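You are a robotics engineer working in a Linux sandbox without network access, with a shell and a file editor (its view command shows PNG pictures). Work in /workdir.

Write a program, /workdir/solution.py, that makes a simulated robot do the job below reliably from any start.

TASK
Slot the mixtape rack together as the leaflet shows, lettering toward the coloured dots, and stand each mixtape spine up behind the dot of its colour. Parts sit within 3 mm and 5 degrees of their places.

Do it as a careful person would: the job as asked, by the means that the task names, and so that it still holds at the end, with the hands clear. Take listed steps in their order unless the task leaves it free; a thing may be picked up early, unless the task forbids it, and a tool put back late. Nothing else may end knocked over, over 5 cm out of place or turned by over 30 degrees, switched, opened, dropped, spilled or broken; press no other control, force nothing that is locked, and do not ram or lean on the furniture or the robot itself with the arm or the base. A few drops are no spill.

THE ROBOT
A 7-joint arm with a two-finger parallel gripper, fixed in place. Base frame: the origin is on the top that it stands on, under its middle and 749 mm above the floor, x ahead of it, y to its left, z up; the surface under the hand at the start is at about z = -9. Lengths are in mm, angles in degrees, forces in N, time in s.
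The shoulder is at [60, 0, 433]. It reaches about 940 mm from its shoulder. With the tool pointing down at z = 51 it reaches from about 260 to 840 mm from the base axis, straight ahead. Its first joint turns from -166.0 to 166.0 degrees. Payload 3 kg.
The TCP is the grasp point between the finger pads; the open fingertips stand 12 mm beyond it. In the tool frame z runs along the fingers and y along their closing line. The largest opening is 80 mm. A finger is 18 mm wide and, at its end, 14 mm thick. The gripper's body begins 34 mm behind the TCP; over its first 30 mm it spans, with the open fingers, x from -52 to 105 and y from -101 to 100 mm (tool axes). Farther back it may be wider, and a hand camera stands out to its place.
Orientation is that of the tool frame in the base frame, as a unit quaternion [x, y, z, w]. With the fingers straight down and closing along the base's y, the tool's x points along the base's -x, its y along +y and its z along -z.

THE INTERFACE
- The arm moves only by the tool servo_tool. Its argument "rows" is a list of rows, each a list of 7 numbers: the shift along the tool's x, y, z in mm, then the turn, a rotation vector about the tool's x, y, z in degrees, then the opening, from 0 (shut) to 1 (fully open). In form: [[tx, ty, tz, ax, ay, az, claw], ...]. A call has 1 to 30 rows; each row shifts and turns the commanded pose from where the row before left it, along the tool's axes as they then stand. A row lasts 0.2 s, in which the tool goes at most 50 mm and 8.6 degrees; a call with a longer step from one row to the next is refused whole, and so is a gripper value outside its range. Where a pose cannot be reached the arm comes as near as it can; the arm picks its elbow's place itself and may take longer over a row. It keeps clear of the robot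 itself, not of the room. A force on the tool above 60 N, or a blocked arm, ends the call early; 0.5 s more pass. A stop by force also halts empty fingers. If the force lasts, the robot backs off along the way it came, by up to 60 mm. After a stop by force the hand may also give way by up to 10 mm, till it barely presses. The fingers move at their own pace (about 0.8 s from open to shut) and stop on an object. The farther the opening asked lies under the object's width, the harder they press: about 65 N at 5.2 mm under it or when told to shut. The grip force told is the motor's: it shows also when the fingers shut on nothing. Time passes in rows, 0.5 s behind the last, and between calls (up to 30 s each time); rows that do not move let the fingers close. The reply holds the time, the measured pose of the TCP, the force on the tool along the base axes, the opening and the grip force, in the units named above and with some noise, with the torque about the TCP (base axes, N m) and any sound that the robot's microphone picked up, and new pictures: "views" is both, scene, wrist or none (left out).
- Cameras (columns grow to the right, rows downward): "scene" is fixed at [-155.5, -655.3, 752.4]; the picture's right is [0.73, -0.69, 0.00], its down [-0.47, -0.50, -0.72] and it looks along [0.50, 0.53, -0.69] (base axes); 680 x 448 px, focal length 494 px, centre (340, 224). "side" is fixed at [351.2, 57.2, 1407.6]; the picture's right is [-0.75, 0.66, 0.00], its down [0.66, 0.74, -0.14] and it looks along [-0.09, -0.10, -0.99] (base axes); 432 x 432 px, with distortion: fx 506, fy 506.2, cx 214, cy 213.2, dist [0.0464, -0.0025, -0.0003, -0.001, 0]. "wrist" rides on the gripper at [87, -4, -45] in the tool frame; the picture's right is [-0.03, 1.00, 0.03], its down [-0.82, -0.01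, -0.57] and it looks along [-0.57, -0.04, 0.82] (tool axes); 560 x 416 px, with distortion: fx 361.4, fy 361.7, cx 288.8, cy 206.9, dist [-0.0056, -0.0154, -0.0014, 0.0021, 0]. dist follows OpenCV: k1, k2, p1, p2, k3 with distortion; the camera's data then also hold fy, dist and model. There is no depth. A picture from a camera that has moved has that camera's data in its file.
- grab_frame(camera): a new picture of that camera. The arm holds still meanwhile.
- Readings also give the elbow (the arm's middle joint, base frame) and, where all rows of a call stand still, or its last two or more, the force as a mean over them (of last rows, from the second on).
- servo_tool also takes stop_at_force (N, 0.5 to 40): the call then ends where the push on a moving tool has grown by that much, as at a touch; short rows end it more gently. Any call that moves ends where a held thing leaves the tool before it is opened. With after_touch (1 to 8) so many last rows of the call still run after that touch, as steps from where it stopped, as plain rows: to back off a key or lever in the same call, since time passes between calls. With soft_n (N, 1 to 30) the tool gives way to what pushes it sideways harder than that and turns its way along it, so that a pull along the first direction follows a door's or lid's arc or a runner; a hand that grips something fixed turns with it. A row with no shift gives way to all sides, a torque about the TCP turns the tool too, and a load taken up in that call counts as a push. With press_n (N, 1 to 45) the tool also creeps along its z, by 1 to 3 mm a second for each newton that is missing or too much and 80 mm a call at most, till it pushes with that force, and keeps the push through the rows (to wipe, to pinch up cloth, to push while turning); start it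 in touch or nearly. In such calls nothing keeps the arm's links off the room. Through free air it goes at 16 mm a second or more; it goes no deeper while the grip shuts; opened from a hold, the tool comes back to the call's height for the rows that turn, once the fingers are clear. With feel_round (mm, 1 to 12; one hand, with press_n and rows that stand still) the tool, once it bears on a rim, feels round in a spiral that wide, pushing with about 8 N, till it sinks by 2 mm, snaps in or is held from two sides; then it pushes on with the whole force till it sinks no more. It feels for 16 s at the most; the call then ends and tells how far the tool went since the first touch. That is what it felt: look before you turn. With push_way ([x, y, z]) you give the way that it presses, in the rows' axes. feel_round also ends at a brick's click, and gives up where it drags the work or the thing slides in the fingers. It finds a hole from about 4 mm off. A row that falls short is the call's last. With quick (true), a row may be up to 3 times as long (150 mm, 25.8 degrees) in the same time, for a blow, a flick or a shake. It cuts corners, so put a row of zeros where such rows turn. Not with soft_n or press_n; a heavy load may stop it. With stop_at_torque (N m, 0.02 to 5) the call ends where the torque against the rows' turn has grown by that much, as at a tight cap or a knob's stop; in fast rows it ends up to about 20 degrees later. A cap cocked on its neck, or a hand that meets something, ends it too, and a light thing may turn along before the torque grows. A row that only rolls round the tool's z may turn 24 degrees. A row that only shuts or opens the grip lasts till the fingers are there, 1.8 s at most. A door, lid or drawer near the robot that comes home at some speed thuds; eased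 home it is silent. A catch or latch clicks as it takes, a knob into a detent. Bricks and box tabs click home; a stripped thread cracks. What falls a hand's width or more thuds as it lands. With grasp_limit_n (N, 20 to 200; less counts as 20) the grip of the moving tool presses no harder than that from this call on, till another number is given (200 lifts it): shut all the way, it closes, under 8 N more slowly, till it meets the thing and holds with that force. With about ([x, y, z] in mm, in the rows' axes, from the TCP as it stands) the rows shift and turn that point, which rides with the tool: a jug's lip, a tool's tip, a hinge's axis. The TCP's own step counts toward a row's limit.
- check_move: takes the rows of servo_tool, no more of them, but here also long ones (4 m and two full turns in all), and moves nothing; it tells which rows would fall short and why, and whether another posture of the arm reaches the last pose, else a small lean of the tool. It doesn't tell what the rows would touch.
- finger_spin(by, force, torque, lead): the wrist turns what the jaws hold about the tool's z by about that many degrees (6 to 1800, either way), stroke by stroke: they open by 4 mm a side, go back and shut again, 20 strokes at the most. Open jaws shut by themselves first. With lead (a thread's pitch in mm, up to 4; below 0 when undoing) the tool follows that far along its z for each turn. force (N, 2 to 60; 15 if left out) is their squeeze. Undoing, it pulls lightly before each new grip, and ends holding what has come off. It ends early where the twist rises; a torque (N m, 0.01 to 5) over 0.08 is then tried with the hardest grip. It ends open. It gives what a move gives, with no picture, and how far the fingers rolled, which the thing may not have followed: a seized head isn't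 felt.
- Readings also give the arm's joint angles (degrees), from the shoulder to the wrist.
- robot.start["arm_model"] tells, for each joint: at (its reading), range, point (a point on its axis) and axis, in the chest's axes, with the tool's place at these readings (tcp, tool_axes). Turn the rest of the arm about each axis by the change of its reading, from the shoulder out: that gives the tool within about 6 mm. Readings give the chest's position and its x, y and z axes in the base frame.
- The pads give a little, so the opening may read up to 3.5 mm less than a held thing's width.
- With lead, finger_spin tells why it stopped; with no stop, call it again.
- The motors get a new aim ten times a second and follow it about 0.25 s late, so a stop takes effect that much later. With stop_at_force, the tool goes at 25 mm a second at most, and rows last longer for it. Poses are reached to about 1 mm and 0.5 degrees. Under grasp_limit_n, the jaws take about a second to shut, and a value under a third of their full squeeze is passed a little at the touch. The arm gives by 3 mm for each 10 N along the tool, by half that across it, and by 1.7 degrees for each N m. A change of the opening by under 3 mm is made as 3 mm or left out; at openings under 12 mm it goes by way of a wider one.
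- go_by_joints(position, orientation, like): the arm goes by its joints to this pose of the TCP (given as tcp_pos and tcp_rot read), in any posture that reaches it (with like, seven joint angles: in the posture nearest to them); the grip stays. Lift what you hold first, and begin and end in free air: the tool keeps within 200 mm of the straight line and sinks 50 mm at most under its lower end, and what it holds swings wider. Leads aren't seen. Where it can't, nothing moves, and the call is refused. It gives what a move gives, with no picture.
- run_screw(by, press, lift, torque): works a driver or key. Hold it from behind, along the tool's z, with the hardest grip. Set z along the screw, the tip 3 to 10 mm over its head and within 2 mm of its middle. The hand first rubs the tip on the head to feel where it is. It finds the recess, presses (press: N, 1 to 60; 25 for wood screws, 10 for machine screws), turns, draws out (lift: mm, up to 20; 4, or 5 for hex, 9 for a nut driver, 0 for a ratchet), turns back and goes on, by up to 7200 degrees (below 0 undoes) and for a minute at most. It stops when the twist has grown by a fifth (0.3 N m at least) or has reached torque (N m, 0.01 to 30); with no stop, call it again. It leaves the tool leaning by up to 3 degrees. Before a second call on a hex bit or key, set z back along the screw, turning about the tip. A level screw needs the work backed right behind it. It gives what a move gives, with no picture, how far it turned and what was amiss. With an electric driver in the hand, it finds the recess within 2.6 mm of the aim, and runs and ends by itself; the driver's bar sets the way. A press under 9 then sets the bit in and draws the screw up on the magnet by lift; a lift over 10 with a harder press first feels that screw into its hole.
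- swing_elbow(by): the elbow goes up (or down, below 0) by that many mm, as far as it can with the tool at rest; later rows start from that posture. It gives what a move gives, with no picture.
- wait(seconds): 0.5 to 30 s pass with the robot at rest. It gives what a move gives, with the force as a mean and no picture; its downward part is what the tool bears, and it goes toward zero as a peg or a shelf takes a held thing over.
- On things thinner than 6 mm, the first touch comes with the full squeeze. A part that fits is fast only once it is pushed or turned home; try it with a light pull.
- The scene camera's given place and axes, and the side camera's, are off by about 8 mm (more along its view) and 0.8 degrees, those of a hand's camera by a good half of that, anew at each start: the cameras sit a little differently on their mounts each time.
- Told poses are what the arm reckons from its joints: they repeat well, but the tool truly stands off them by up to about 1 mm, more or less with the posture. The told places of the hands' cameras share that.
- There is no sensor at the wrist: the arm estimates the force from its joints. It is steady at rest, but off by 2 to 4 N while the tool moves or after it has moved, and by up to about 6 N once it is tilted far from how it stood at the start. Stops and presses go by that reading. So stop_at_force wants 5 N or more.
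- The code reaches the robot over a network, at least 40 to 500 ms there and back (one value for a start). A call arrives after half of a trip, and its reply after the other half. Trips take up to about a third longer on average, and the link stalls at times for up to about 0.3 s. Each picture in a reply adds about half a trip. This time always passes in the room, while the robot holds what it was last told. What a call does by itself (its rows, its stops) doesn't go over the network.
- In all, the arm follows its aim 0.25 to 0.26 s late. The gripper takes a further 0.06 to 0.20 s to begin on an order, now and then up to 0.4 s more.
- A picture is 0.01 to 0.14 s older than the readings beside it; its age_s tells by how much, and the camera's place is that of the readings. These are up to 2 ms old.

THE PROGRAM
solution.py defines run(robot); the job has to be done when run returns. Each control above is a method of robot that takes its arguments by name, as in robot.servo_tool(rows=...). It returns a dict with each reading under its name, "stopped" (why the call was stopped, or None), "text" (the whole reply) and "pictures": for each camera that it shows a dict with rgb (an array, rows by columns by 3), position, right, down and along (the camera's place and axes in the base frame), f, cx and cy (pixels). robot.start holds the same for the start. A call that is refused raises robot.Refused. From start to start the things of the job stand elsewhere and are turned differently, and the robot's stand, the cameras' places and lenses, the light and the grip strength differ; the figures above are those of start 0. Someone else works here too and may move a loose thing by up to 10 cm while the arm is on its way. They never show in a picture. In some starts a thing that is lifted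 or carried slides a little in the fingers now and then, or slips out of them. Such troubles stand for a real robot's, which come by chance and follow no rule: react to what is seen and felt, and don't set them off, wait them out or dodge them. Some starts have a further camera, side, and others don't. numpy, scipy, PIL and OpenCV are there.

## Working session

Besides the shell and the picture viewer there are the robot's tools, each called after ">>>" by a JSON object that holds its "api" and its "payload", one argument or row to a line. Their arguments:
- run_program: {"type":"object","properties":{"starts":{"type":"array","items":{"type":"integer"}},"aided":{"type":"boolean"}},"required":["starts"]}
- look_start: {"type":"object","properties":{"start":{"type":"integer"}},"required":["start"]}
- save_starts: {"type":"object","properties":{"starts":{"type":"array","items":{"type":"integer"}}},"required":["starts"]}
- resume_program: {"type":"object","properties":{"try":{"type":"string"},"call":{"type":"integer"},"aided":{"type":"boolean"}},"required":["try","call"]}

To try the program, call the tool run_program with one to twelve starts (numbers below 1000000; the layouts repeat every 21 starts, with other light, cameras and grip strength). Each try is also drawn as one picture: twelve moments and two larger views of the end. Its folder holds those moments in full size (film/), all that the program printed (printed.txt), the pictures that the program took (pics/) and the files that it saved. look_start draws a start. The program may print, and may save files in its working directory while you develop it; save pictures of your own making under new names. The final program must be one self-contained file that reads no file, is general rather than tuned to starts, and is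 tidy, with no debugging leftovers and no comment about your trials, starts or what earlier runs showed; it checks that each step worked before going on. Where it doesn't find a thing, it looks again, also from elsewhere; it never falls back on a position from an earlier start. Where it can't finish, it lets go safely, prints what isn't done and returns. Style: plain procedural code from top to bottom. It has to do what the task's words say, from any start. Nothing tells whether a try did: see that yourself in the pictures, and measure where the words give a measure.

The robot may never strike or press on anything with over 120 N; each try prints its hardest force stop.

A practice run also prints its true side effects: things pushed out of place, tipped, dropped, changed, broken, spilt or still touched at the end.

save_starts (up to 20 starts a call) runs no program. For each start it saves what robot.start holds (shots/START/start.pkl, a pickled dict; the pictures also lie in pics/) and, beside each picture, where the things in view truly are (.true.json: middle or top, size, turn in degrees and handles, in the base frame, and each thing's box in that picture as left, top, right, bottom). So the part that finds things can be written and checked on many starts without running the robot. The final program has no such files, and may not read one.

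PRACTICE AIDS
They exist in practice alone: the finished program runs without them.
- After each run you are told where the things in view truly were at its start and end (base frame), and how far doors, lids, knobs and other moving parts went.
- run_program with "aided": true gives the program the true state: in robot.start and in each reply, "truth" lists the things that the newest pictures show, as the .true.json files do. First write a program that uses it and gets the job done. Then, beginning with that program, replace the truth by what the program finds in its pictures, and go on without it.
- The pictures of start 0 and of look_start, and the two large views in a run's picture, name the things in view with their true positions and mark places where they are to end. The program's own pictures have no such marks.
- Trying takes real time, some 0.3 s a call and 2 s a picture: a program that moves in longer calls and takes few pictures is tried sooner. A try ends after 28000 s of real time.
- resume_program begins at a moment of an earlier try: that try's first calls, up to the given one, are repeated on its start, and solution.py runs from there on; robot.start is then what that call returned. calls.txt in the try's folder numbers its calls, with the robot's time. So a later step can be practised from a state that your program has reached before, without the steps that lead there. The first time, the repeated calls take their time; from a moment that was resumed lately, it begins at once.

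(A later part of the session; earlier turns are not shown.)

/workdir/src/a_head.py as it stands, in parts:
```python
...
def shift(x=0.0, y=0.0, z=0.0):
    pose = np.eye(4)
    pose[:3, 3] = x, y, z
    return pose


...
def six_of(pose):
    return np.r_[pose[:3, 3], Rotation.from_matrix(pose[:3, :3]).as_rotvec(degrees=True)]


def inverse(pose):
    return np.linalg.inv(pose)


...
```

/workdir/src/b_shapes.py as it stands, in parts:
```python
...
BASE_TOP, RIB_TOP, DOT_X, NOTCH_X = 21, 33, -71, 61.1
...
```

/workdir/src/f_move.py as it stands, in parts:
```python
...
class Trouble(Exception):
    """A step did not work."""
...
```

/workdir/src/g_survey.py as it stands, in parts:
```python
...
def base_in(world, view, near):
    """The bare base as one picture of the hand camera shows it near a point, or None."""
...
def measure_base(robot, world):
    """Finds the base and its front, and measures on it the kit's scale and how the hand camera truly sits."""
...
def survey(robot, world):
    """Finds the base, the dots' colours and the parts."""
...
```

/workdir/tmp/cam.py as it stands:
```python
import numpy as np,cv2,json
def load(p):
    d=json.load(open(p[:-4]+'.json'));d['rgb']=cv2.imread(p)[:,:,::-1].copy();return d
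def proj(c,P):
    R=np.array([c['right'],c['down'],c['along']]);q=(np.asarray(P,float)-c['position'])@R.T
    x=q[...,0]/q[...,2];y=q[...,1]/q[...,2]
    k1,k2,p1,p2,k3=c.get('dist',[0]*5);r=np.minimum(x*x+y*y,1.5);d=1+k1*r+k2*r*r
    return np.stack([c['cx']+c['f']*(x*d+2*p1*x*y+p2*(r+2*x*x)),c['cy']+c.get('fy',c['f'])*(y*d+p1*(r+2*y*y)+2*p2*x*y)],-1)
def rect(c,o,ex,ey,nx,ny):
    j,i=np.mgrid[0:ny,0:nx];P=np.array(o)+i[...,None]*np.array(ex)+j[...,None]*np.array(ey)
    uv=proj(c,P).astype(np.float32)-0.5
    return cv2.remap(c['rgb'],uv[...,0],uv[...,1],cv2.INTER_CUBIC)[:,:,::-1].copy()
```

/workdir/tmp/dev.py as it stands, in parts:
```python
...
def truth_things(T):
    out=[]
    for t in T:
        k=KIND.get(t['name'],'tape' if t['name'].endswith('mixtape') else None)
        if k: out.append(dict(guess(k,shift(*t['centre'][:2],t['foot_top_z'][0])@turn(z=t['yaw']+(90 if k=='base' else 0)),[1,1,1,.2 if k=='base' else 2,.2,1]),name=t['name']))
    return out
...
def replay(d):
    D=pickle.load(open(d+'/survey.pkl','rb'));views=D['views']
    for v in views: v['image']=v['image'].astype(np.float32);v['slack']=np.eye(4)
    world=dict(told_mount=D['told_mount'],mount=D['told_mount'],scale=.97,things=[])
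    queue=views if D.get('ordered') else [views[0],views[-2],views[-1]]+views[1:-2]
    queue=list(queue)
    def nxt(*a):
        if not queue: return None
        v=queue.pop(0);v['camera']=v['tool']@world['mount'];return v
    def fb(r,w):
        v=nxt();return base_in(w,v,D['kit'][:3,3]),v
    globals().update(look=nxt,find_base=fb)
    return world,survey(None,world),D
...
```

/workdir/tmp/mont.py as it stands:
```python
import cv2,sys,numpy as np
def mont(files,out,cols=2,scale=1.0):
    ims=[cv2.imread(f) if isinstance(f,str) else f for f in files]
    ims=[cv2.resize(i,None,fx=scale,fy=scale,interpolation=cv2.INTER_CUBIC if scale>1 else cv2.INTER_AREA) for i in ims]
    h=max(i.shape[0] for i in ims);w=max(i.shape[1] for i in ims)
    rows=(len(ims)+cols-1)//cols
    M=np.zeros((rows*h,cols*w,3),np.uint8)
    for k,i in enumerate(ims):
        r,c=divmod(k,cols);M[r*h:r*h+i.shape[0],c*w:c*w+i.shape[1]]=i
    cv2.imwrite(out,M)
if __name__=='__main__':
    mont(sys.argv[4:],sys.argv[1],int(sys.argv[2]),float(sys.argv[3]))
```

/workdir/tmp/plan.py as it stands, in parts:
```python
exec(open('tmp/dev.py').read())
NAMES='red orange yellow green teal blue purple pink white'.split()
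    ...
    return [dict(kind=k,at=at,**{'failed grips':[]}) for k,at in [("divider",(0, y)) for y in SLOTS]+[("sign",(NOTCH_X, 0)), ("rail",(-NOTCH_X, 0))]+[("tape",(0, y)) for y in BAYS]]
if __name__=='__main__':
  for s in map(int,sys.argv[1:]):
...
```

>>> {"api": "run_program", "payload": {
  "starts": [42,44,48,59,43,46,49,51,52,54,61,62],
  "aided": true
}}

```text
start 42: the program ran to its end; ended at 717 s after 256 calls; force stops 0; side effects: none; picture: runs/026_start42/film.png
truly, at the start (base frame, mm): rack divider middle [371.0, 243.0, 29.0], turned 169.0 degrees; rack divider middle [363.0, 199.0, 29.0], turned 169.0 degrees; rack divider middle [355.0, 155.0, 29.0], turned 169.0 degrees; rack divider middle [346.0, 111.0, 29.0], turned 169.0 degrees; front rail middle [179.0, -73.0, 17.0], turned 83.0 degrees; rack sign middle [428.0, -128.0, 47.0], turned 79.0 degrees; red mixtape middle [309.0, -476.0, 33.0], turned 169.0 degrees; orange mixtape middle [180.0, -398.0, 33.0], turned 169.0 degrees; yellow mixtape middle [322.0, -406.0, 33.0], turned 169.0 degrees; green mixtape middle [187.0, -362.0, 33.0], turned 169.0 degrees; teal mixtape middle [335.0, -336.0, 33.0], turned 169.0 degrees; blue mixtape middle [174.0, -433.0, 33.0], turned 169.0 degrees; purple mixtape middle [315.0, -441.0, 33.0], turned 169.0 degrees; pink mixtape middle [328.0, -371.0, 33.0], turned 169.0 degrees; white mixtape middle [193.0, -327.0, 33.0], turned 168.0 degrees; tape rack base middle [306.0, -105.0, 16.0], turned -101.0 degrees
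truly, at the end (base frame, mm): rack divider middle [371.0, 243.0, 29.0], turned 169.0 degrees; rack divider middle [370.0, 197.0, 29.0], turned 169.0 degrees; rack divider middle [351.0, 128.0, 20.0], turned 170.0 degrees; rack divider middle [332.0, 35.0, 35.0], turned 169.0 degrees; front rail middle [179.0, -72.0, 17.0], turned 83.0 degrees; rack sign middle [428.0, -128.0, 47.0], turned 79.0 degrees; red mixtape middle [309.0, -476.0, 33.0], turned 169.0 degrees; orange mixtape middle [180.0, -397.0, 33.0], turned 169.0 degrees; yellow mixtape middle [322.0, -406.0, 33.0], turned 169.0 degrees; green mixtape middle [187.0, -362.0, 33.0], turned 169.0 degrees; teal mixtape middle [335.0, -336.0, 33.0], turned 169.0 degrees; blue mixtape middle [174.0, -432.0, 33.0], turned 169.0 degrees; purple mixtape middle [315.0, -441.0, 33.0], turned 169.0 degrees; pink mixtape middle [328.0, -371.0, 33.0], turned 169.0 degrees; white mixtape middle [193.0, -327.0, 33.0], turned 168.0 degrees; mixtape rack leaflet middle [621.0, 20.0, 128.0], turned -98.0 degrees
divider 1: it is not where it was
divider 1: the rack can't be found again
divider 1: it isn't seen in its place
divider 1: it is not where it was
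divider 1: the rack can't be found again
divider 1: the rack can't be found again
Not done: divider 1, divider 2, divider 3, divider 4, the sign, the front rail, the mixtape for dot 1, the mixtape for dot 2, the mixtape for dot 3, the mixtape for dot 4, the mixtape for dot 5, the mixtape for dot 6, the mixtape for dot 7, the mixtape for dot 8, the mixtape for dot 9

start 44: the program ran to its end; ended at 1372 s after 606 calls; force stops 0; side effects: none; picture: runs/026_start44/film.png
truly, at the start (base frame, mm): rack divider middle [406.0, 78.0, 33.0], turned 148.0 degrees; rack divider middle [382.0, 38.0, 33.0], turned 148.0 degrees; rack divider middle [357.0, -2.0, 33.0], turned 148.0 degrees; rack divider middle [332.0, -42.0, 33.0], turned 148.0 degrees; front rail middle [103.0, -170.0, 21.0], turned 58.0 degrees; rack sign middle [323.0, -305.0, 52.0], turned 58.0 degrees; red mixtape middle [77.0, -599.0, 37.0], turned 148.0 degrees; orange mixtape middle [-19.0, -475.0, 37.0], turned 149.0 degrees; yellow mixtape middle [116.0, -536.0, 37.0], turned 148.0 degrees; green mixtape middle [0.0, -443.0, 37.0], turned 148.0 degrees; teal mixtape middle [155.0, -473.0, 37.0], turned 148.0 degrees; blue mixtape middle [-39.0, -507.0, 37.0], turned 148.0 degrees; purple mixtape middle [96.0, -568.0, 37.0], turned 148.0 degrees; pink mixtape middle [135.0, -504.0, 37.0], turned 148.0 degrees; white mixtape middle [20.0, -412.0, 37.0], turned 148.0 degrees; duster middle [-132.0, -682.0, 8.0], its own corners [[-170.0, -635.0, 5.0], [-208.0, -707.0, -6.0], [-28.0, -669.0, -6.0], [-36.0, -580.0, -4.0]], 32% lying open
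truly, at the end (base frame, mm): rack divider middle [126.0, -377.0, 38.0], turned -32.0 degrees; rack divider middle [184.0, -284.0, 38.0], turned 148.0 degrees; rack divider middle [241.0, -191.0, 38.0], turned 148.0 degrees; rack divider middle [299.0, -97.0, 38.0], turned 149.0 degrees; front rail middle [162.0, -206.0, 50.0], turned 58.0 degrees; rack sign middle [264.0, -268.0, 81.0], turned -122.0 degrees; red mixtape middle [288.0, -115.0, 58.0], turned -32.0 degrees; orange mixtape middle [271.0, -145.0, 58.0], turned -31.0 degrees; yellow mixtape middle [252.0, -173.0, 58.0], turned -32.0 degrees; green mixtape middle [230.0, -208.0, 58.0], turned -31.0 degrees; teal mixtape middle [212.0, -237.0, 58.0], turned 148.0 degrees; blue mixtape middle [194.0, -266.0, 58.0], turned -32.0 degrees; purple mixtape middle [174.0, -302.0, 58.0], turned 148.0 degrees; pink mixtape middle [155.0, -331.0, 58.0], turned -32.0 degrees; white mixtape middle [138.0, -360.0, 58.0], turned 148.0 degrees; tape rack base middle [213.0, -237.0, 19.0], turned -122.0 degrees
the mixtape for dot 2: the fingers don't hold it
the mixtape for dot 6: the fingers don't hold it
The rack is built and all mixtapes are in their places.

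start 48: the program ran to its end; ended at 1477 s after 571 calls; force stops 0; side effects: none; picture: runs/026_start48/film.png
truly, at the start (base frame, mm): rack divider middle [255.0, 250.0, 39.0], turned -170.0 degrees; rack divider middle [263.0, 204.0, 39.0], turned 11.0 degrees; rack divider middle [272.0, 158.0, 39.0], turned -170.0 degrees; rack divider middle [280.0, 112.0, 39.0], turned -170.0 degrees; front rail middle [194.0, -131.0, 27.0], turned 110.0 degrees; rack sign middle [447.0, -88.0, 58.0], turned 100.0 degrees; red mixtape middle [469.0, -466.0, 43.0], turned -170.0 degrees; orange mixtape middle [306.0, -440.0, 43.0], turned 11.0 degrees; yellow mixtape middle [446.0, -396.0, 43.0], turned -170.0 degrees; green mixtape middle [300.0, -404.0, 43.0], turned -170.0 degrees; teal mixtape middle [420.0, -325.0, 43.0], turned -170.0 degrees; blue mixtape middle [313.0, -476.0, 43.0], turned -170.0 degrees; purple mixtape middle [453.0, -432.0, 43.0], turned -170.0 degrees; pink mixtape middle [440.0, -359.0, 43.0], turned -170.0 degrees; white mixtape middle [293.0, -367.0, 43.0], turned 10.0 degrees; tape rack base middle [321.0, -111.0, 25.0], turned -80.0 degrees
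truly, at the end (base frame, mm): rack divider middle [374.0, -265.0, 44.0], turned 15.0 degrees; rack divider middle [346.0, -161.0, 44.0], turned 15.0 degrees; rack divider middle [319.0, -56.0, 44.0], turned -165.0 degrees; rack divider middle [291.0, 49.0, 44.0], turned -165.0 degrees; front rail middle [275.0, -123.0, 56.0], turned 105.0 degrees; rack sign middle [389.0, -93.0, 87.0], turned -75.0 degrees; red mixtape middle [295.0, 30.0, 64.0], turned -164.0 degrees; orange mixtape middle [305.0, -3.0, 64.0], turned -164.0 degrees; yellow mixtape middle [313.0, -36.0, 64.0], turned 15.0 degrees; green mixtape middle [324.0, -75.0, 64.0], turned 15.0 degrees; teal mixtape middle [333.0, -108.0, 64.0], turned 14.0 degrees; blue mixtape middle [341.0, -141.0, 64.0], turned -165.0 degrees; purple mixtape middle [351.0, -180.0, 64.0], turned -166.0 degrees; pink mixtape middle [359.0, -213.0, 64.0], turned -165.0 degrees; white mixtape middle [369.0, -246.0, 64.0], turned 15.0 degrees; tape rack base middle [332.0, -108.0, 25.0], turned -75.0 degrees
the mixtape for dot 1: the fingers don't hold it
the mixtape for dot 6: the fingers don't hold it
The rack is built and all mixtapes are in their places.

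start 59: the program crashed; ended at 1273 s after 574 calls; force stops 1, the hardest at 60 N; side effects: none; picture: runs/026_start59/film.png
truly, at the start (base frame, mm): rack divider middle [341.0, 243.0, 33.0], turned 174.0 degrees; rack divider middle [336.0, 198.0, 33.0], turned 174.0 degrees; rack divider middle [331.0, 152.0, 33.0], turned 174.0 degrees; rack divider middle [326.0, 107.0, 33.0], turned 174.0 degrees; front rail middle [178.0, -101.0, 21.0], turned 84.0 degrees; rack sign middle [427.0, -128.0, 52.0], turned 84.0 degrees; red mixtape middle [334.0, -489.0, 38.0], turned 174.0 degrees; orange mixtape middle [198.0, -420.0, 38.0], turned 174.0 degrees; yellow mixtape middle [342.0, -418.0, 38.0], turned 174.0 degrees; green mixtape middle [195.0, -383.0, 38.0], turned 174.0 degrees; teal mixtape middle [349.0, -346.0, 38.0], turned 174.0 degrees; blue mixtape middle [194.0, -456.0, 38.0], turned 174.0 degrees; purple mixtape middle [338.0, -454.0, 38.0], turned 174.0 degrees; pink mixtape middle [346.0, -382.0, 38.0], turned 174.0 degrees; white mixtape middle [206.0, -348.0, 38.0], turned 174.0 degrees; mixtape rack leaflet middle [583.0, -80.0, 130.0], turned -96.0 degrees
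truly, at the end (base frame, mm): rack divider middle [286.0, -274.0, 38.0], turned 174.0 degrees; rack divider middle [297.0, -168.0, 38.0], turned 174.0 degrees; rack divider middle [309.0, -62.0, 38.0], turned 174.0 degrees; rack divider middle [320.0, 44.0, 38.0], turned 174.0 degrees; front rail middle [245.0, -109.0, 50.0], turned 84.0 degrees; rack sign middle [361.0, -121.0, 80.0], turned -96.0 degrees; red mixtape middle [319.0, 24.0, 58.0], turned -7.0 degrees; orange mixtape middle [314.0, -9.0, 58.0], turned 174.0 degrees; yellow mixtape middle [311.0, -42.0, 58.0], turned 174.0 degrees; green mixtape middle [307.0, -82.0, 58.0], turned -5.0 degrees; teal mixtape middle [303.0, -115.0, 58.0], turned 174.0 degrees; blue mixtape middle [218.0, -386.0, 38.0], turned 174.0 degrees; purple mixtape middle [296.0, -187.0, 58.0], turned 173.0 degrees; pink mixtape middle [292.0, -220.0, 58.0], turned -6.0 degrees; white mixtape middle [289.0, -254.0, 58.0], turned 174.0 degrees; tape rack base middle [303.0, -115.0, 20.0], turned -96.0 degrees
the mixtape for dot 2: the fingers don't hold it
the mixtape for dot 6: the fingers don't hold it
the mixtape for dot 6: no grip brings it to its place
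Traceback (most recent call last):
  File "solution.py", line 1888, in run
    try: _run(robot)
         ~~~~^^^^^^^
  File "solution.py", line 1841, in run
    build(robot, world, jobs)
    ~~~~~^^^^^^^^^^^^^^^^^^^^
  File "solution.py", line 1820, in build
    work_at(robot, world, job)
    ~~~~~~~^^^^^^^^^^^^^^^^^^^
  File "solution.py", line 1789, in work_at
    return do_job(robot, world, job)
  File "solution.py", line 1730, in do_job
    part = search(robot, world, job)
  File "solution.py", line 1713, in search
    sort_tapes(world)
    ~~~~~~~~~~^^^^^^^
  File "solution.py", line 1695, in sort_tapes
    unlike = ((tints([typical(tape["colours"]) for tape in tapes])[:, None] - world["dots"]) ** 2).sum(2)
                              ~~~~^^^^^^^^^^^
KeyError: 'colours'

start 43: the program ran to its end; ended at 1480 s after 657 calls; force stops 0; side effects: none; picture: runs/026_start43/film.png
truly, at the start (base frame, mm): rack divider middle [313.0, 48.0, 29.0], turned 174.0 degrees; rack divider middle [309.0, 3.0, 29.0], turned 174.0 degrees; rack divider middle [304.0, -43.0, 29.0], turned -5.0 degrees; rack divider middle [300.0, -89.0, 29.0], turned 174.0 degrees; front rail middle [152.0, -299.0, 17.0], turned 84.0 degrees; rack sign middle [404.0, -324.0, 48.0], turned 84.0 degrees; red mixtape middle [313.0, -688.0, 33.0], turned 174.0 degrees; orange mixtape middle [176.0, -620.0, 33.0], turned 174.0 degrees; yellow mixtape middle [320.0, -616.0, 33.0], turned 174.0 degrees; green mixtape middle [179.0, -584.0, 33.0], turned 174.0 degrees; teal mixtape middle [328.0, -543.0, 33.0], turned 174.0 degrees; blue mixtape middle [172.0, -656.0, 33.0], turned 174.0 degrees; purple mixtape middle [317.0, -652.0, 33.0], turned -6.0 degrees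; pink mixtape middle [324.0, -579.0, 33.0], turned 174.0 degrees; white mixtape middle [183.0, -547.0, 33.0], turned 174.0 degrees; mixtape rack leaflet middle [567.0, -162.0, 117.0], turned -94.0 degrees
truly, at the end (base frame, mm): rack divider middle [263.0, -471.0, 34.0], turned 175.0 degrees; rack divider middle [273.0, -365.0, 34.0], turned 175.0 degrees; rack divider middle [283.0, -258.0, 34.0], turned -6.0 degrees; rack divider middle [294.0, -152.0, 34.0], turned 174.0 degrees; front rail middle [220.0, -306.0, 46.0], turned 84.0 degrees; rack sign middle [337.0, -317.0, 76.0], turned -96.0 degrees; red mixtape middle [292.0, -172.0, 54.0], turned -5.0 degrees; orange mixtape middle [288.0, -205.0, 54.0], turned 174.0 degrees; yellow mixtape middle [285.0, -238.0, 54.0], turned 174.0 degrees; green mixtape middle [281.0, -278.0, 54.0], turned 173.0 degrees; teal mixtape middle [278.0, -312.0, 54.0], turned -6.0 degrees; blue mixtape middle [275.0, -345.0, 54.0], turned -5.0 degrees; purple mixtape middle [272.0, -385.0, 54.0], turned -7.0 degrees; pink mixtape middle [268.0, -418.0, 54.0], turned -6.0 degrees; white mixtape middle [265.0, -452.0, 53.0], turned 174.0 degrees; tape rack base middle [278.0, -312.0, 16.0], turned -96.0 degrees
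the mixtape for dot 2: the fingers don't hold it
the mixtape for dot 6: the fingers don't hold it
the mixtape for dot 6: it is not where it was
the mixtape for dot 9: the fingers don't hold it
The rack is built and all mixtapes are in their places.

start 46: the program ran to its end; ended at 2447 s after 949 calls; force stops 0; side effects: none; picture: runs/026_start46/film.png
truly, at the start (base frame, mm): rack divider middle [238.0, -577.0, 31.0], turned -7.0 degrees; rack divider middle [244.0, -529.0, 31.0], turned -7.0 degrees; rack divider middle [250.0, -482.0, 31.0], turned -7.0 degrees; rack divider middle [256.0, -435.0, 31.0], turned -7.0 degrees; front rail middle [414.0, -220.0, 18.0], turned -106.0 degrees; rack sign middle [154.0, -188.0, 50.0], turned -97.0 degrees; red mixtape middle [257.0, 188.0, 35.0], turned -7.0 degrees; orange mixtape middle [398.0, 114.0, 35.0], turned -7.0 degrees; yellow mixtape middle [247.0, 113.0, 35.0], turned -7.0 degrees; green mixtape middle [393.0, 76.0, 35.0], turned -7.0 degrees; teal mixtape middle [238.0, 38.0, 35.0], turned 173.0 degrees; blue mixtape middle [402.0, 151.0, 35.0], turned -7.0 degrees; purple mixtape middle [252.0, 151.0, 35.0], turned -7.0 degrees; pink mixtape middle [252.0, 75.0, 35.0], turned -7.0 degrees; white mixtape middle [389.0, 39.0, 35.0], turned -7.0 degrees; tape rack base middle [284.0, -204.0, 17.0], turned 83.0 degrees
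truly, at the end (base frame, mm): rack divider middle [293.0, -55.0, 36.0], turned -9.0 degrees; rack divider middle [276.0, -165.0, 36.0], turned -9.0 degrees; rack divider middle [260.0, -275.0, 36.0], turned -9.0 degrees; rack divider middle [243.0, -385.0, 36.0], turned -9.0 degrees; front rail middle [328.0, -229.0, 48.0], turned -98.0 degrees; rack sign middle [208.0, -211.0, 80.0], turned 81.0 degrees; red mixtape middle [247.0, -365.0, 56.0], turned -8.0 degrees; orange mixtape middle [251.0, -330.0, 56.0], turned 172.0 degrees; yellow mixtape middle [291.0, -106.0, 55.0], turned -99.0 degrees; green mixtape middle [263.0, -255.0, 56.0], turned 171.0 degrees; teal mixtape middle [267.0, -220.0, 56.0], turned 171.0 degrees; blue mixtape middle [274.0, -186.0, 56.0], turned -9.0 degrees; purple mixtape middle [242.0, 110.0, 19.0], turned -8.0 degrees; pink mixtape middle [156.0, 55.0, 11.0], turned -40.0 degrees; white mixtape middle [334.0, -529.0, 35.0], turned -99.0 degrees; purple band t-shirt middle [263.0, -801.0, 34.0], its own corners (two of the hem, then the upper outer ends) [[393.0, -817.0, -5.0], [252.0, -824.0, -8.0], [380.0, -692.0, -8.0], [334.0, -874.0, -8.0]], the middle of its top edge [139.0, -757.0, -4.0], 13% lying open
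the mixtape for dot 3: the fingers don't hold it
the mixtape for dot 3: no grip brings it to its place
the mixtape for dot 2: no grip brings it to its place
the mixtape for dot 6: no grip brings it to its place
the mixtape for dot 7: it does not go in
the mixtape for dot 7: no grip brings it to its place
the mixtape for dot 8: the fingers don't hold it
the mixtape for dot 8: it does not go in
the mixtape for dot 8: no grip brings it to its place
the mixtape for dot 9: it does not go in
the mixtape for dot 9: no grip brings it to its place
the mixtape for dot 3: it is not where it was
the mixtape for dot 3: it is not where it was
the mixtape for dot 3: it is not where it was
the mixtape for dot 3: it is not where it was
the mixtape for dot 3: it is not where it was
gave up

start 49: the program ran to its end; ended at 1408 s after 615 calls; force stops 0; side effects: wj swift foot tipped; wj swift collar tipped; wj swift knob tipped; picture: runs/026_start49/film.png
truly, at the start (base frame, mm): rack divider middle [345.0, 132.0, 36.0], turned 171.0 degrees; rack divider middle [346.0, 86.0, 36.0], turned 171.0 degrees; rack divider middle [331.0, 41.0, 36.0], turned 171.0 degrees; rack divider middle [324.0, -4.0, 36.0], turned 171.0 degrees; front rail middle [166.0, -204.0, 24.0], turned 81.0 degrees; rack sign middle [414.0, -243.0, 55.0], turned 81.0 degrees; red mixtape middle [303.0, -599.0, 40.0], turned 171.0 degrees; orange mixtape middle [171.0, -524.0, 40.0], turned 172.0 degrees; yellow mixtape middle [315.0, -528.0, 40.0], turned 171.0 degrees; green mixtape middle [176.0, -488.0, 40.0], turned 171.0 degrees; teal mixtape middle [326.0, -456.0, 40.0], turned 171.0 degrees; blue mixtape middle [165.0, -559.0, 40.0], turned 171.0 degrees; purple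 mixtape middle [309.0, -563.0, 40.0], turned 171.0 degrees; pink mixtape middle [320.0, -492.0, 40.0], turned -9.0 degrees; white mixtape middle [182.0, -452.0, 40.0], turned 171.0 degrees; mixtape rack leaflet middle [610.0, -32.0, 129.0], turned -97.0 degrees
truly, at the end (base frame, mm): rack divider middle [265.0, -381.0, 41.0], turned 171.0 degrees; rack divider middle [282.0, -276.0, 41.0], turned 171.0 degrees; rack divider middle [298.0, -171.0, 41.0], turned 171.0 degrees; rack divider middle [314.0, -66.0, 41.0], turned 171.0 degrees; front rail middle [232.0, -215.0, 53.0], turned 81.0 degrees; rack sign middle [347.0, -232.0, 83.0], turned -99.0 degrees; red mixtape middle [312.0, -86.0, 61.0], turned -8.0 degrees; orange mixtape middle [307.0, -119.0, 61.0], turned -8.0 degrees; yellow mixtape middle [302.0, -151.0, 60.0], turned -9.0 degrees; green mixtape middle [295.0, -191.0, 61.0], turned 170.0 degrees; teal mixtape middle [290.0, -224.0, 60.0], turned -9.0 degrees; blue mixtape middle [285.0, -257.0, 61.0], turned 171.0 degrees; purple mixtape middle [278.0, -296.0, 61.0], turned 170.0 degrees; pink mixtape middle [274.0, -329.0, 60.0], turned 171.0 degrees; white mixtape middle [268.0, -362.0, 60.0], turned 171.0 degrees; tape rack base middle [290.0, -224.0, 23.0], turned -99.0 degrees
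the mixtape for dot 2: the fingers don't hold it
the mixtape for dot 6: the fingers don't hold it
The rack is built and all mixtapes are in their places.

start 51: the program ran to its end; ended at 1769 s after 758 calls; force stops 2, the hardest at 66 N; side effects: wj mix orange is still touched; picture: runs/026_start51/film.png
truly, at the start (base frame, mm): rack divider middle [274.0, 185.0, 35.0], turned -168.0 degrees; rack divider middle [284.0, 139.0, 35.0], turned -168.0 degrees; rack divider middle [294.0, 92.0, 35.0], turned -168.0 degrees; rack divider middle [304.0, 45.0, 35.0], turned -168.0 degrees; front rail middle [225.0, -211.0, 22.0], turned 102.0 degrees; rack sign middle [482.0, -156.0, 54.0], turned 102.0 degrees; red mixtape middle [508.0, -546.0, 39.0], turned -168.0 degrees; orange mixtape middle [350.0, -522.0, 39.0], turned -168.0 degrees; yellow mixtape middle [492.0, -472.0, 39.0], turned -168.0 degrees; green mixtape middle [333.0, -487.0, 39.0], turned -168.0 degrees; teal mixtape middle [476.0, -398.0, 39.0], turned -168.0 degrees; blue mixtape middle [358.0, -559.0, 39.0], turned -168.0 degrees; purple mixtape middle [500.0, -509.0, 39.0], turned -168.0 degrees; pink mixtape middle [484.0, -435.0, 39.0], turned -168.0 degrees; white mixtape middle [334.0, -448.0, 39.0], turned -168.0 degrees; tape rack base middle [353.0, -183.0, 21.0], turned -78.0 degrees
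truly, at the end (base frame, mm): rack divider middle [389.0, -347.0, 40.0], turned -168.0 degrees; rack divider middle [365.0, -238.0, 40.0], turned -168.0 degrees; rack divider middle [342.0, -128.0, 40.0], turned -168.0 degrees; rack divider middle [318.0, -19.0, 40.0], turned -168.0 degrees; front rail middle [294.0, -196.0, 52.0], turned 102.0 degrees; rack sign middle [413.0, -170.0, 84.0], turned -78.0 degrees; red mixtape middle [323.0, -40.0, 60.0], turned 12.0 degrees; orange mixtape middle [287.0, -421.0, 31.0], turned -168.0 degrees; yellow mixtape middle [337.0, -108.0, 60.0], turned -168.0 degrees; green mixtape middle [333.0, -487.0, 39.0], turned -168.0 degrees; teal mixtape middle [354.0, -183.0, 60.0], turned 12.0 degrees; blue mixtape middle [361.0, -217.0, 60.0], turned -168.0 degrees; purple mixtape middle [370.0, -258.0, 60.0], turned 11.0 degrees; pink mixtape middle [377.0, -292.0, 60.0], turned 12.0 degrees; white mixtape middle [334.0, -454.0, 40.0], turned -168.0 degrees; tape rack base middle [353.0, -183.0, 21.0], turned -78.0 degrees
the mixtape for dot 2: the fingers don't hold it
the mixtape for dot 2: the fingers don't hold it
the mixtape for dot 2: the fingers don't hold it
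the mixtape for dot 2: the fingers don't hold it
the mixtape for dot 2: the fingers don't hold it
the mixtape for dot 2: the fingers don't hold it
the mixtape for dot 4: the fingers don't hold it
the mixtape for dot 4: no grip brings it to its place
the mixtape for dot 7: the fingers don't hold it
the mixtape for dot 7: the fingers did not get round it
the mixtape for dot 9: the fingers don't hold it
gave up

start 52: the program ran to its end; ended at 1714 s after 681 calls; force stops 0; side effects: none; picture: runs/026_start52/film.png
truly, at the start (base frame, mm): rack divider middle [276.0, -619.0, 36.0], turned -3.0 degrees; rack divider middle [278.0, -572.0, 36.0], turned -3.0 degrees; rack divider middle [287.0, -526.0, 36.0], turned -3.0 degrees; rack divider middle [284.0, -478.0, 36.0], turned -3.0 degrees; front rail middle [427.0, -256.0, 23.0], turned -93.0 degrees; rack sign middle [168.0, -241.0, 55.0], turned -93.0 degrees; red mixtape middle [247.0, 136.0, 40.0], turned -3.0 degrees; orange mixtape middle [391.0, 72.0, 40.0], turned -3.0 degrees; yellow mixtape middle [242.0, 62.0, 40.0], turned -4.0 degrees; green mixtape middle [388.0, 34.0, 40.0], turned -3.0 degrees; teal mixtape middle [238.0, -13.0, 40.0], turned -3.0 degrees; blue mixtape middle [393.0, 109.0, 40.0], turned -3.0 degrees; purple mixtape middle [245.0, 99.0, 40.0], turned -3.0 degrees; pink mixtape middle [240.0, 25.0, 40.0], turned -3.0 degrees; white mixtape middle [386.0, -3.0, 40.0], turned -3.0 degrees; tape rack base middle [298.0, -249.0, 22.0], turned 87.0 degrees
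truly, at the end (base frame, mm): rack divider middle [307.0, -84.0, 41.0], turned -3.0 degrees; rack divider middle [301.0, -194.0, 41.0], turned -3.0 degrees; rack divider middle [294.0, -304.0, 41.0], turned -4.0 degrees; rack divider middle [287.0, -413.0, 41.0], turned -4.0 degrees; front rail middle [357.0, -252.0, 53.0], turned -94.0 degrees; rack sign middle [238.0, -245.0, 84.0], turned 86.0 degrees; red mixtape middle [288.0, -393.0, 61.0], turned -3.0 degrees; orange mixtape middle [291.0, -358.0, 61.0], turned 176.0 degrees; yellow mixtape middle [293.0, -324.0, 61.0], turned -4.0 degrees; green mixtape middle [295.0, -283.0, 61.0], turned 177.0 degrees; teal mixtape middle [296.0, -249.0, 61.0], turned -3.0 degrees; blue mixtape middle [299.0, -214.0, 62.0], turned 177.0 degrees; purple mixtape middle [301.0, -173.0, 61.0], turned -4.0 degrees; pink mixtape middle [305.0, -139.0, 61.0], turned -4.0 degrees; white mixtape middle [306.0, -104.0, 61.0], turned -4.0 degrees; tape rack base middle [297.0, -249.0, 22.0], turned 86.0 degrees
the mixtape for dot 7: the fingers don't hold it
the mixtape for dot 7: it is not where it was
the mixtape for dot 7: something is in the way where it was to stand
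the mixtape for dot 1: it is not where it was
the mixtape for dot 4: the fingers don't hold it
The rack is built and all mixtapes are in their places.

start 54: the program ran to its end; ended at 2989 s after 1039 calls; force stops 1, the hardest at 67 N; side effects: wj swift foot tipped; wj swift collar tipped; wj swift knob tipped; wj mix pink is still touched; picture: runs/026_start54/film.png
truly, at the start (base frame, mm): rack divider middle [284.0, 188.0, 32.0], turned -175.0 degrees; rack divider middle [287.0, 144.0, 32.0], turned -175.0 degrees; rack divider middle [291.0, 99.0, 32.0], turned -176.0 degrees; rack divider middle [295.0, 54.0, 32.0], turned -175.0 degrees; front rail middle [189.0, -174.0, 20.0], turned 95.0 degrees; rack sign middle [435.0, -154.0, 50.0], turned 94.0 degrees; red mixtape middle [411.0, -519.0, 36.0], turned -175.0 degrees; orange mixtape middle [267.0, -478.0, 36.0], turned -175.0 degrees; yellow mixtape middle [406.0, -449.0, 36.0], turned -175.0 degrees; green mixtape middle [264.0, -442.0, 36.0], turned -174.0 degrees; teal mixtape middle [400.0, -378.0, 36.0], turned 4.0 degrees; blue mixtape middle [270.0, -513.0, 36.0], turned -175.0 degrees; purple mixtape middle [408.0, -484.0, 36.0], turned -175.0 degrees; pink mixtape middle [403.0, -413.0, 36.0], turned -175.0 degrees; white mixtape middle [262.0, -407.0, 36.0], turned -175.0 degrees; mixtape rack leaflet middle [591.0, -55.0, 124.0], turned -85.0 degrees
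truly, at the end (base frame, mm): rack divider middle [325.0, -319.0, 37.0], turned -176.0 degrees; rack divider middle [318.0, -215.0, 37.0], turned -176.0 degrees; rack divider middle [310.0, -111.0, 37.0], turned -176.0 degrees; rack divider middle [302.0, -7.0, 37.0], turned -175.0 degrees; front rail middle [257.0, -168.0, 48.0], turned 94.0 degrees; rack sign middle [370.0, -158.0, 78.0], turned -86.0 degrees; red mixtape middle [302.0, -26.0, 56.0], turned -176.0 degrees; orange mixtape middle [391.0, 120.0, 36.0], turned 95.0 degrees; yellow mixtape middle [310.0, -91.0, 56.0], turned 5.0 degrees; green mixtape middle [312.0, -130.0, 56.0], turned 4.0 degrees; teal mixtape middle [400.0, -378.0, 36.0], turned 4.0 degrees; blue mixtape middle [271.0, -514.0, 36.0], turned -175.0 degrees; purple mixtape middle [409.0, -485.0, 36.0], turned -175.0 degrees; pink mixtape middle [403.0, -414.0, 36.0], turned -175.0 degrees; white mixtape middle [262.0, -408.0, 36.0], turned -176.0 degrees; tape rack base middle [314.0, -163.0, 19.0], turned -86.0 degrees
the front rail: it is not where it was
the front rail: it is not where it was
the mixtape for dot 2: the fingers don't hold it
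the mixtape for dot 2: it does not go in
the mixtape for dot 2: it does not go in
the mixtape for dot 2: it does not go in
the mixtape for dot 2: it does not go in
the mixtape for dot 2: it does not go in
the mixtape for dot 4: it does not go in
the mixtape for dot 5: the fingers did not get round it
gave up

start 61: the program ran to its end; ended at 1271 s after 574 calls; force stops 0; side effects: wj swift foot tipped; wj swift knob tipped; picture: runs/026_start61/film.png
truly, at the start (base frame, mm): rack divider middle [257.0, 254.0, 29.0], turned -166.0 degrees; rack divider middle [261.0, 207.0, 29.0], turned -165.0 degrees; rack divider middle [272.0, 162.0, 29.0], turned -165.0 degrees; rack divider middle [284.0, 117.0, 29.0], turned -165.0 degrees; front rail middle [217.0, -133.0, 17.0], turned 105.0 degrees; rack sign middle [464.0, -69.0, 48.0], turned 105.0 degrees; red mixtape middle [504.0, -445.0, 34.0], turned -165.0 degrees; orange mixtape middle [351.0, -428.0, 34.0], turned -165.0 degrees; yellow mixtape middle [486.0, -374.0, 34.0], turned -165.0 degrees; green mixtape middle [341.0, -393.0, 34.0], turned -165.0 degrees; teal mixtape middle [467.0, -303.0, 34.0], turned -165.0 degrees; blue mixtape middle [360.0, -464.0, 34.0], turned -165.0 degrees; purple mixtape middle [495.0, -410.0, 34.0], turned -165.0 degrees; pink mixtape middle [477.0, -339.0, 34.0], turned -165.0 degrees; white mixtape middle [332.0, -357.0, 34.0], turned -165.0 degrees
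truly, at the end (base frame, mm): rack divider middle [380.0, -258.0, 34.0], turned 15.0 degrees; rack divider middle [354.0, -154.0, 34.0], turned -166.0 degrees; rack divider middle [327.0, -49.0, 34.0], turned -166.0 degrees; rack divider middle [300.0, 56.0, 34.0], turned -166.0 degrees; front rail middle [283.0, -116.0, 46.0], turned 104.0 degrees; rack sign middle [397.0, -86.0, 77.0], turned -76.0 degrees; red mixtape middle [305.0, 36.0, 54.0], turned -165.0 degrees; orange mixtape middle [313.0, 3.0, 55.0], turned 14.0 degrees; yellow mixtape middle [322.0, -29.0, 54.0], turned -166.0 degrees; green mixtape middle [332.0, -69.0, 54.0], turned 15.0 degrees; teal mixtape middle [340.0, -102.0, 55.0], turned -166.0 degrees; blue mixtape middle [585.0, -225.0, 4.0], turned -1.0 degrees; purple mixtape middle [358.0, -173.0, 54.0], turned -166.0 degrees; pink mixtape middle [367.0, -206.0, 54.0], turned 14.0 degrees; white mixtape middle [376.0, -239.0, 54.0], turned -166.0 degrees; tape rack base middle [340.0, -101.0, 16.0], turned -76.0 degrees
the mixtape for dot 2: the fingers don't hold it
the mixtape for dot 2: the fingers don't hold it
the mixtape for dot 6: the fingers don't hold it
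the mixtape for dot 6: no grip brings it to its place
the mixtape for dot 6: the fingers don't hold it
the mixtape for dot 6: no grip brings it to its place
the mixtape for dot 6: no grip brings it to its place
Not done: the mixtape for dot 6

start 62: the program ran to its end; ended at 1854 s after 704 calls; force stops 0; side effects: none; picture: runs/026_start62/film.png
truly, at the start (base frame, mm): rack divider middle [308.0, -615.0, 34.0], turned 0.0 degrees; rack divider middle [314.0, -569.0, 34.0], turned 0.0 degrees; rack divider middle [308.0, -523.0, 34.0], turned -179.0 degrees; rack divider middle [307.0, -476.0, 34.0], turned 0.0 degrees; front rail middle [432.0, -250.0, 22.0], turned -90.0 degrees; rack sign middle [178.0, -252.0, 53.0], turned -90.0 degrees; red mixtape middle [230.0, 121.0, 39.0], turned 1.0 degrees; orange mixtape middle [375.0, 68.0, 39.0], turned 0.0 degrees; yellow mixtape middle [231.0, 48.0, 39.0], turned 0.0 degrees; green mixtape middle [375.0, 31.0, 39.0], turned 0.0 degrees; teal mixtape middle [231.0, -25.0, 39.0], turned 0.0 degrees; blue mixtape middle [375.0, 104.0, 39.0], turned 0.0 degrees; purple mixtape middle [230.0, 85.0, 39.0], turned 0.0 degrees; pink mixtape middle [238.0, 12.0, 39.0], turned 0.0 degrees; white mixtape middle [375.0, -5.0, 39.0], turned 0.0 degrees; mixtape rack leaflet middle [27.0, -508.0, 123.0], turned 89.0 degrees
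truly, at the end (base frame, mm): rack divider middle [304.0, -90.0, 39.0], turned 1.0 degrees; rack divider middle [305.0, -197.0, 39.0], turned 1.0 degrees; rack divider middle [306.0, -305.0, 39.0], turned -179.0 degrees; rack divider middle [307.0, -413.0, 39.0], turned 1.0 degrees; front rail middle [364.0, -251.0, 52.0], turned -89.0 degrees; rack sign middle [247.0, -252.0, 82.0], turned 91.0 degrees; red mixtape middle [308.0, -392.0, 59.0], turned 1.0 degrees; orange mixtape middle [307.0, -358.0, 60.0], turned 180.0 degrees; yellow mixtape middle [307.0, -325.0, 59.0], turned 0.0 degrees; green mixtape middle [306.0, -284.0, 59.0], turned 1.0 degrees; teal mixtape middle [306.0, -251.0, 59.0], turned 1.0 degrees; blue mixtape middle [305.0, -217.0, 59.0], turned -179.0 degrees; purple mixtape middle [305.0, -176.0, 59.0], turned 0.0 degrees; pink mixtape middle [305.0, -143.0, 60.0], turned 1.0 degrees; white mixtape middle [305.0, -109.0, 59.0], turned 1.0 degrees; tape rack base middle [306.0, -251.0, 21.0], turned 91.0 degrees
the mixtape for dot 7: the fingers don't hold it
the mixtape for dot 7: no grip brings it to its place
the mixtape for dot 4: the fingers don't hold it
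the mixtape for dot 7: it is not where it was
the mixtape for dot 7: it is not where it was
the mixtape for dot 7: it is not where it was
The rack is built and all mixtapes are in their places.
```

```bash
cd /workdir && grep -e felt -e '^level' -e '^mount' runs/026_*/log.txt | cut -c15-130 | head -60; grep -v -e ^cand -e base_in runs/026_start42/log.txt | sed -n 10,34p | cut -c1-120; sed -n 20,40p runs/026_start42/calls.txt | cut -c1-220
```

```text
42/log.txt:  felt [inf 14.7 15.0]
42/log.txt:level -15.904 touch 15.018
42/log.txt:mount [1.4 0.0 -29.9 -0.8 0.1 0.3] 0.99 [304.3 -104.3 -0.8 -0.2 0.2 -11.3] [1.9 0.9 1.7 0.3 0.3 0.3]
43/log.txt:  felt [inf -0.8 -0.6]
43/log.txt:level 0.666 touch -0.59
43/log.txt:mount [-2.3 -3.7 -0.5 0.3 0.5 0.1] 0.955 [277.0 -311.5 0.3 0.0 0.1 -5.5] [0.3 0.3 0.6 0.0 0.1 0.0]
44/log.txt:  felt [inf 1.1 1.1]
44/log.txt:level 1.653 touch 1.149
44/log.txt:mount [2.5 -3.2 -0.1 -0.1 0.1 0.3] 0.979 [213.2 -237.3 2.8 0.0 -0.1 -31.5] [0.2 0.3 0.4 0.1 0.1 0.1]
46/log.txt:  felt [inf -1.0 -1.2]
46/log.txt:level 1.931 touch -1.168
46/log.txt:mount [-1.5 -0.3 5.0 -0.3 0.0 -0.5] 0.993 [284.1 -202.8 0.6 -0.1 -0.1 173.1] [0.6 0.4 1.1 0.2 0.1 0.0]
48/log.txt:  felt [inf 6.6 6.4]
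48/log.txt:level 3.109 touch 6.379
48/log.txt:mount [1.8 2.4 1.3 -0.1 0.1 -0.4] 0.968 [320.9 -110.8 9.7 -0.0 0.0 10.4] [0.4 0.3 0.6 0.1 0.1 0.0]
48/log.txt:  felt [inf -0.7 -0.7]
49/log.txt:  felt [inf -0.9 -1.0]
49/log.txt:level 8.241 touch -0.974
49/log.txt:mount [-2.2 -0.5 2.8 -0.3 0.3 -0.0] 0.95 [289.2 -224.0 7.3 0.0 -0.0 -9.0] [0.2 0.2 0.6 0.1 0.1 0.1]
51/log.txt:  felt [inf -11.7 -11.6]
51/log.txt:level 16.614 touch -11.616
51/log.txt:mount [0.1 -2.1 15.2 0.0 -0.2 0.3] 0.996 [353.4 -183.6 4.8 0.0 0.1 12.2] [0.1 0.2 0.5 0.1 0.0 0.0]
51/log.txt:  felt [inf -0.9 -0.7]
51/log.txt:  felt [inf -1.2 -0.9]
51/log.txt:  felt [inf -1.1 -0.9]
51/log.txt:  felt [inf -0.8 -0.8]
51/log.txt:  felt [inf -2.7 -2.7]
52/log.txt:  felt [inf -0.5 -0.4]
52/log.txt:level 6.398 touch -0.427
52/log.txt:mount [1.1 -4.8 -5.4 0.2 0.0 -0.5] 0.98 [296.6 -248.1 5.9 0.2 0.0 176.6] [0.2 0.2 0.3 0.1 0.1 0.0]
54/log.txt:  felt [inf -0.5 -0.7]
54/log.txt:level 4.343 touch -0.725
54/log.txt:mount [0.1 -0.5 3.2 -0.0 -0.1 0.1] 0.933 [312.0 -163.6 3.6 0.0 0.0 4.6] [0.5 0.2 0.3 0.0 0.1 0.1]
54/log.txt:  felt [inf -1.0 -1.1]
59/log.txt:  felt [inf 1.6 1.8]
59/log.txt:level 3.001 touch 1.839
59/log.txt:mount [3.0 3.5 -6.7 -0.3 0.3 0.5] 0.951 [302.4 -114.7 4.8 0.0 -0.0 -6.1] [0.3 0.3 0.5 0.1 0.1 0.1]
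61/log.txt:  felt [inf 1.0 1.0]
61/log.txt:level -0.811 touch 1.014
61/log.txt:mount [2.1 3.4 -6.2 -0.4 0.1 -0.1] 0.963 [340.4 -101.7 0.1 -0.0 -0.0 14.5] [0.3 0.3 0.8 0.1 0.0 0.1]
62/log.txt:  felt [inf -0.2 -0.2]
62/log.txt:level 5.462 touch -0.181
62/log.txt:mount [-1.6 0.8 4.8 0.1 0.1 0.1] 0.961 [305.5 -251.6 5.3 0.1 -0.1 -179.5] [0.3 0.1 0.4 0.0 0.1 0.0]
  felt [inf 14.7 15.0]
level -15.904 touch 15.018
mount [1.4 0.0 -29.9 -0.8 0.1 0.3] 0.99 [304.3 -104.3 -0.8 -0.2 0.2 -11.3] [1.9 0.9 1.7 0.3 0.3 0.3]
  refit base  [1.3 0.6 0.5 0.1 -0.1 0.1] 0.73 2300
  refit base  [1.3 0.6 0.5 0.1 -0.1 0.1] 0.73 2300
  refit tape  [0.3 -0.9 -0.3 -0.0 -0.0 -0.0] 0.82 92
  refit tape  [2.7 1.2 0.8 0.1 -0.3 0.3] 0.67 220
  refit rail  [-0.7 0.7 0.6 0.7 0.1 0.1] 0.58 614
  refit tape  [-0.3 0.4 -0.0 0.1 -0.0 -0.0] 0.8 121
  refit tape  [0.5 -0.3 0.7 -0.1 -0.0 -0.1] 0.84 73
  refit divider  [0.5 0.1 0.9 0.1 0.2 0.1] 0.73 250
  refit sign  [2.1 1.4 -3.5 -0.4 -0.5 -0.2] 0.67 507
  refit tape  [0.1 -0.2 -0.4 -0.0 -0.0 -0.0] 0.54 78
  refit divider  [0.4 -0.7 -2.6 -0.4 -0.1 -0.0] 0.65 546
  refit tape  [0.1 -0.8 1.2 -0.0 -0.4 0.9] 0.75 184
  refit tape  [-0.2 1.8 0.9 0.0 -0.2 -0.1] 0.8 116
dots 0.073 (7, 8)
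 snap 10 t 94.2
dots 0.073 (7, 8)
 snap 11 t 100.3
dots 0.029 (7, 8)
 snap 12 t 105.3
dots 0.116 (7, 8)
 snap 13 t 111.7
dots 0.015 (7, 8)
20 33.3 s go_by_joints
21 33.3 s grab_frame
22 40.5 s servo_tool
23 43.6 s go_by_joints
24 45.2 s go_by_joints
25 47.8 s servo_tool
26 52.3 s servo_tool
27 53.3 s servo_tool
28 55.5 s servo_tool
29 56.5 s servo_tool
30 57.8 s servo_tool
31 89.3 s go_by_joints
32 92.5 s go_by_joints
33 94.2 s go_by_joints
34 94.3 s grab_frame
35 98.1 s go_by_joints
36 100.3 s go_by_joints
37 100.3 s grab_frame
38 102.9 s go_by_joints
39 105.3 s go_by_joints
40 105.4 s grab_frame
```

```bash
cd /workdir && head -60 runs/024_start42/log.txt | grep -e base_in -e felt -e '^level' -e '^mount'; echo;  head -70 runs/026_start42/log.txt | grep -e base_in -e felt -e '^level' -e '^mount'; grep -h '^mount' runs/02[24]_*/log.txt | cut -c1-44 | tr '\n' ';'; diff <(sed -n '/^def base_in/,/^def read_dots/p' runs/024_start42/solution.py) <(sed -n '/^def base_in/,/^def read_dots/p' solution.py)
```

```text
base_in 0.82 0.9 353 [300.8 -105.6 -24.5 0.3 0.4 169.0]
base_in 0.78 0.88 444 [300.1 -101.4 -22.3 -0.9 -0.3 168.9]
base_in 0.79 0.69 364 [300.7 -103.7 -28.3 -0.5 -1.9 169.0]
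  felt [inf 3.5 3.6]
level -2.864 touch 3.582
mount [-0.5 3.3 -10.2 -0.5 0.3 -0.4] 0.938 [306.4 -104.9 0.8 0.1 -0.1 -10.6] [0.3 0.2 0.5 0.1 0.1 0.0]

base_in 0.82 0.88 353 [300.9 -105.5 -24.7 0.4 0.2 169.0]
base_in 0.78 0.88 444 [300.2 -101.5 -22.3 -1.0 -0.2 168.9]
base_in 0.78 0.72 365 [300.9 -103.1 -28.9 -0.5 -1.4 168.9]
  felt [inf 14.7 15.0]
level -15.904 touch 15.018
mount [1.4 0.0 -29.9 -0.8 0.1 0.3] 0.99 [304.3 -104.3 -0.8 -0.2 0.2 -11.3] [1.9 0.9 1.7 0.3 0.3 0.3]
mount [-4.3 -2.6 0.8 -0.4 -0.2 0.3] 0.956 [2;mount [3.1 -3.0 -7.2 0.8 0.1 -0.6] 0.978 [21;mount [-0.8 -4.1 2.0 -0.2 -0.0 0.2] 0.98 [30;mount [-0.8 -3.8 2.0 0.0 -0.1 -0.2] 0.993 [2;mount [3.9 0.3 1.7 0.1 0.3 -0.3] 0.987 [227.;mount [1.8 0.3 -2.4 0.1 0.0 -0.1] 0.968 [320;mount [-0.9 -2.1 -6.8 -0.1 0.4 -0.2] 0.951 [;mount [-3.0 -4.9 -0.7 -0.2 -0.1 -0.7] 0.964 ;mount [0.7 -1.2 2.2 -0.1 -0.1 0.0] 0.982 [29;mount [-2.7 0.3 -2.9 -0.3 0.4 -0.2] 0.968 [2;mount [-5.7 1.7 1.2 0.5 -0.6 0.1] 0.932 [311;mount [-1.8 3.8 -8.9 0.3 -0.5 0.0] 0.941 [55;mount [-0.5 3.3 -10.2 -0.5 0.3 -0.4] 0.938 [;mount [2.6 -3.1 0.2 -0.1 0.1 0.4] 0.978 [213;mount [-1.1 -2.7 1.8 0.1 -0.1 -0.1] 0.98 [30;mount [1.8 2.3 1.2 -0.1 0.1 -0.4] 0.968 [321;mount [1.4 0.7 5.4 0.7 0.5 -0.5] 0.964 [249.;mount [-5.5 -0.9 -3.7 -0.2 0.3 -0.2] 0.968 [;mount [-4.1 -2.7 1.3 0.4 -0.3 0.0] 0.939 [55;mount [2.4 1.0 6.6 -0.1 -0.1 0.0] 0.981 [336;mount [0.4 -6.9 -4.8 -0.4 0.1 -0.0] 0.99 [27;mount [3.1 3.4 -6.4 -0.3 0.3 0.5] 0.95 [302.;mount [4.5 -3.8 3.2 0.5 -0.0 -0.1] 0.947 [30;mount [-1.6 0.7 4.9 0.1 0.1 0.1] 0.96 [305.5;90c90
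<     find_parts(world, views)
---
>     find_parts(world, views, 0.55)
104c104
<     world.update(kit=base["pose"], level=base["pose"][2, 3], floor=base["pose"][2, 3])
---
>     world.update({"kit": base["pose"], "level": base["pose"][2, 3], "floor": base["pose"][2, 3], "good match": 0.86 * base["match"]})
106a107
>     read_tapes(world, views)
```

```bash
cd /workdir && cat > tmp/cal.py <<'E'
exec(open('tmp/dev.py').read())
def replay(d,scale=.97,dz=0,full=True):
    D=pickle.load(open(d+'/survey.pkl','rb'));views=D['views'];W=D['world']
    for v in views: v['image']=v['image'].astype(np.float32);v['slack']=np.eye(4)
    told=W['told_mount']@shift(z=dz)
    world=dict(told_mount=told,mount=told,scale=scale,things=[]);queue=list(views)
    T={t['name']:t for t in D['truth']};tl=T['rack sign']['foot_top_z'][0];ts=T['rack sign']['size'][0]/370
    def nxt(*a):
        if not queue: return None
        v=queue.pop(0);v['camera']=v['tool']@world['mount'];return v
    def fb(r,w):
        v=nxt();p=base_in(w,v,W['kit'][:3,3]*[1,1,0])
        if p is None: raise Trouble('first')
        return p,v
    info={}
    def pr(r,w,th,spot,f,doubt):
        info.update(m1=th['match'],s1=w['scale'],l1=w['level']-tl);return tl+RIB_TOP*ts-spot[2,3]
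    globals().update(look=nxt,find_base=fb,press=pr,read_dots=lambda *a:0,dump=lambda *a:0)
    t0=time.time()
    if full: survey(None,world)
    else: measure_base(None,world)
    return '%s m %.2f ds %.3f dl %.1f n %d mz %.1f %.0fs'%({k:round(float(v),2) for k,v in info.items()} or '',world['base']['match'],world['scale']-ts,world['level']-tl,len(world['things']),six_of(inverse(told)@world['mount'])[2],time.time()-t0)
if __name__=='__main__':
  for a in sys.argv[2:]:
    for d in sorted(glob.glob('runs/'+a+'*')):
        o=[]
        for sc,dz in eval(sys.argv[1]):
            try: o.append(replay(d,sc,dz,bool(os.environ.get('FULL'))))
            except Trouble as t: o.append(str(t)[:20])
        print(d[5:],' | '.join(o),flush=True)
E
python3 tmp/cal.py '[(.97,0),(.94,0),(1,0)]' 026_start42 024_start42 026_start51 026_start48 026_start54
```

```text
026_start42  m 0.82 ds 0.056 dl -29.5 n 1 mz -6.1 3s |  m 0.89 ds -0.003 dl -7.0 n 1 mz -0.9 3s |  m 0.89 ds -0.003 dl -7.5 n 1 mz -0.5 2s
024_start42  m 0.84 ds 0.011 dl -12.8 n 1 mz -1.5 2s |  m 0.89 ds 0.000 dl -8.6 n 1 mz -0.8 2s |  m 0.89 ds 0.001 dl -9.1 n 1 mz -0.4 2s
026_start51  m 0.94 ds 0.010 dl 10.1 n 1 mz 1.0 2s |  m 0.94 ds 0.009 dl 10.5 n 1 mz 1.0 2s |  m 0.94 ds 0.011 dl 9.3 n 1 mz 1.1 3s
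026_start48  m 0.93 ds 0.002 dl -0.3 n 1 mz 1.0 3s |  m 0.93 ds 0.002 dl -0.1 n 1 mz 0.8 2s |  m 0.93 ds 0.002 dl -0.5 n 1 mz 1.1 3s
026_start54  m 0.93 ds 0.001 dl 2.5 n 1 mz 0.3 3s |  m 0.88 ds -0.054 dl 16.3 n 1 mz 8.7 3s |  m 0.92 ds 0.001 dl 2.4 n 1 mz 0.5 2s
```

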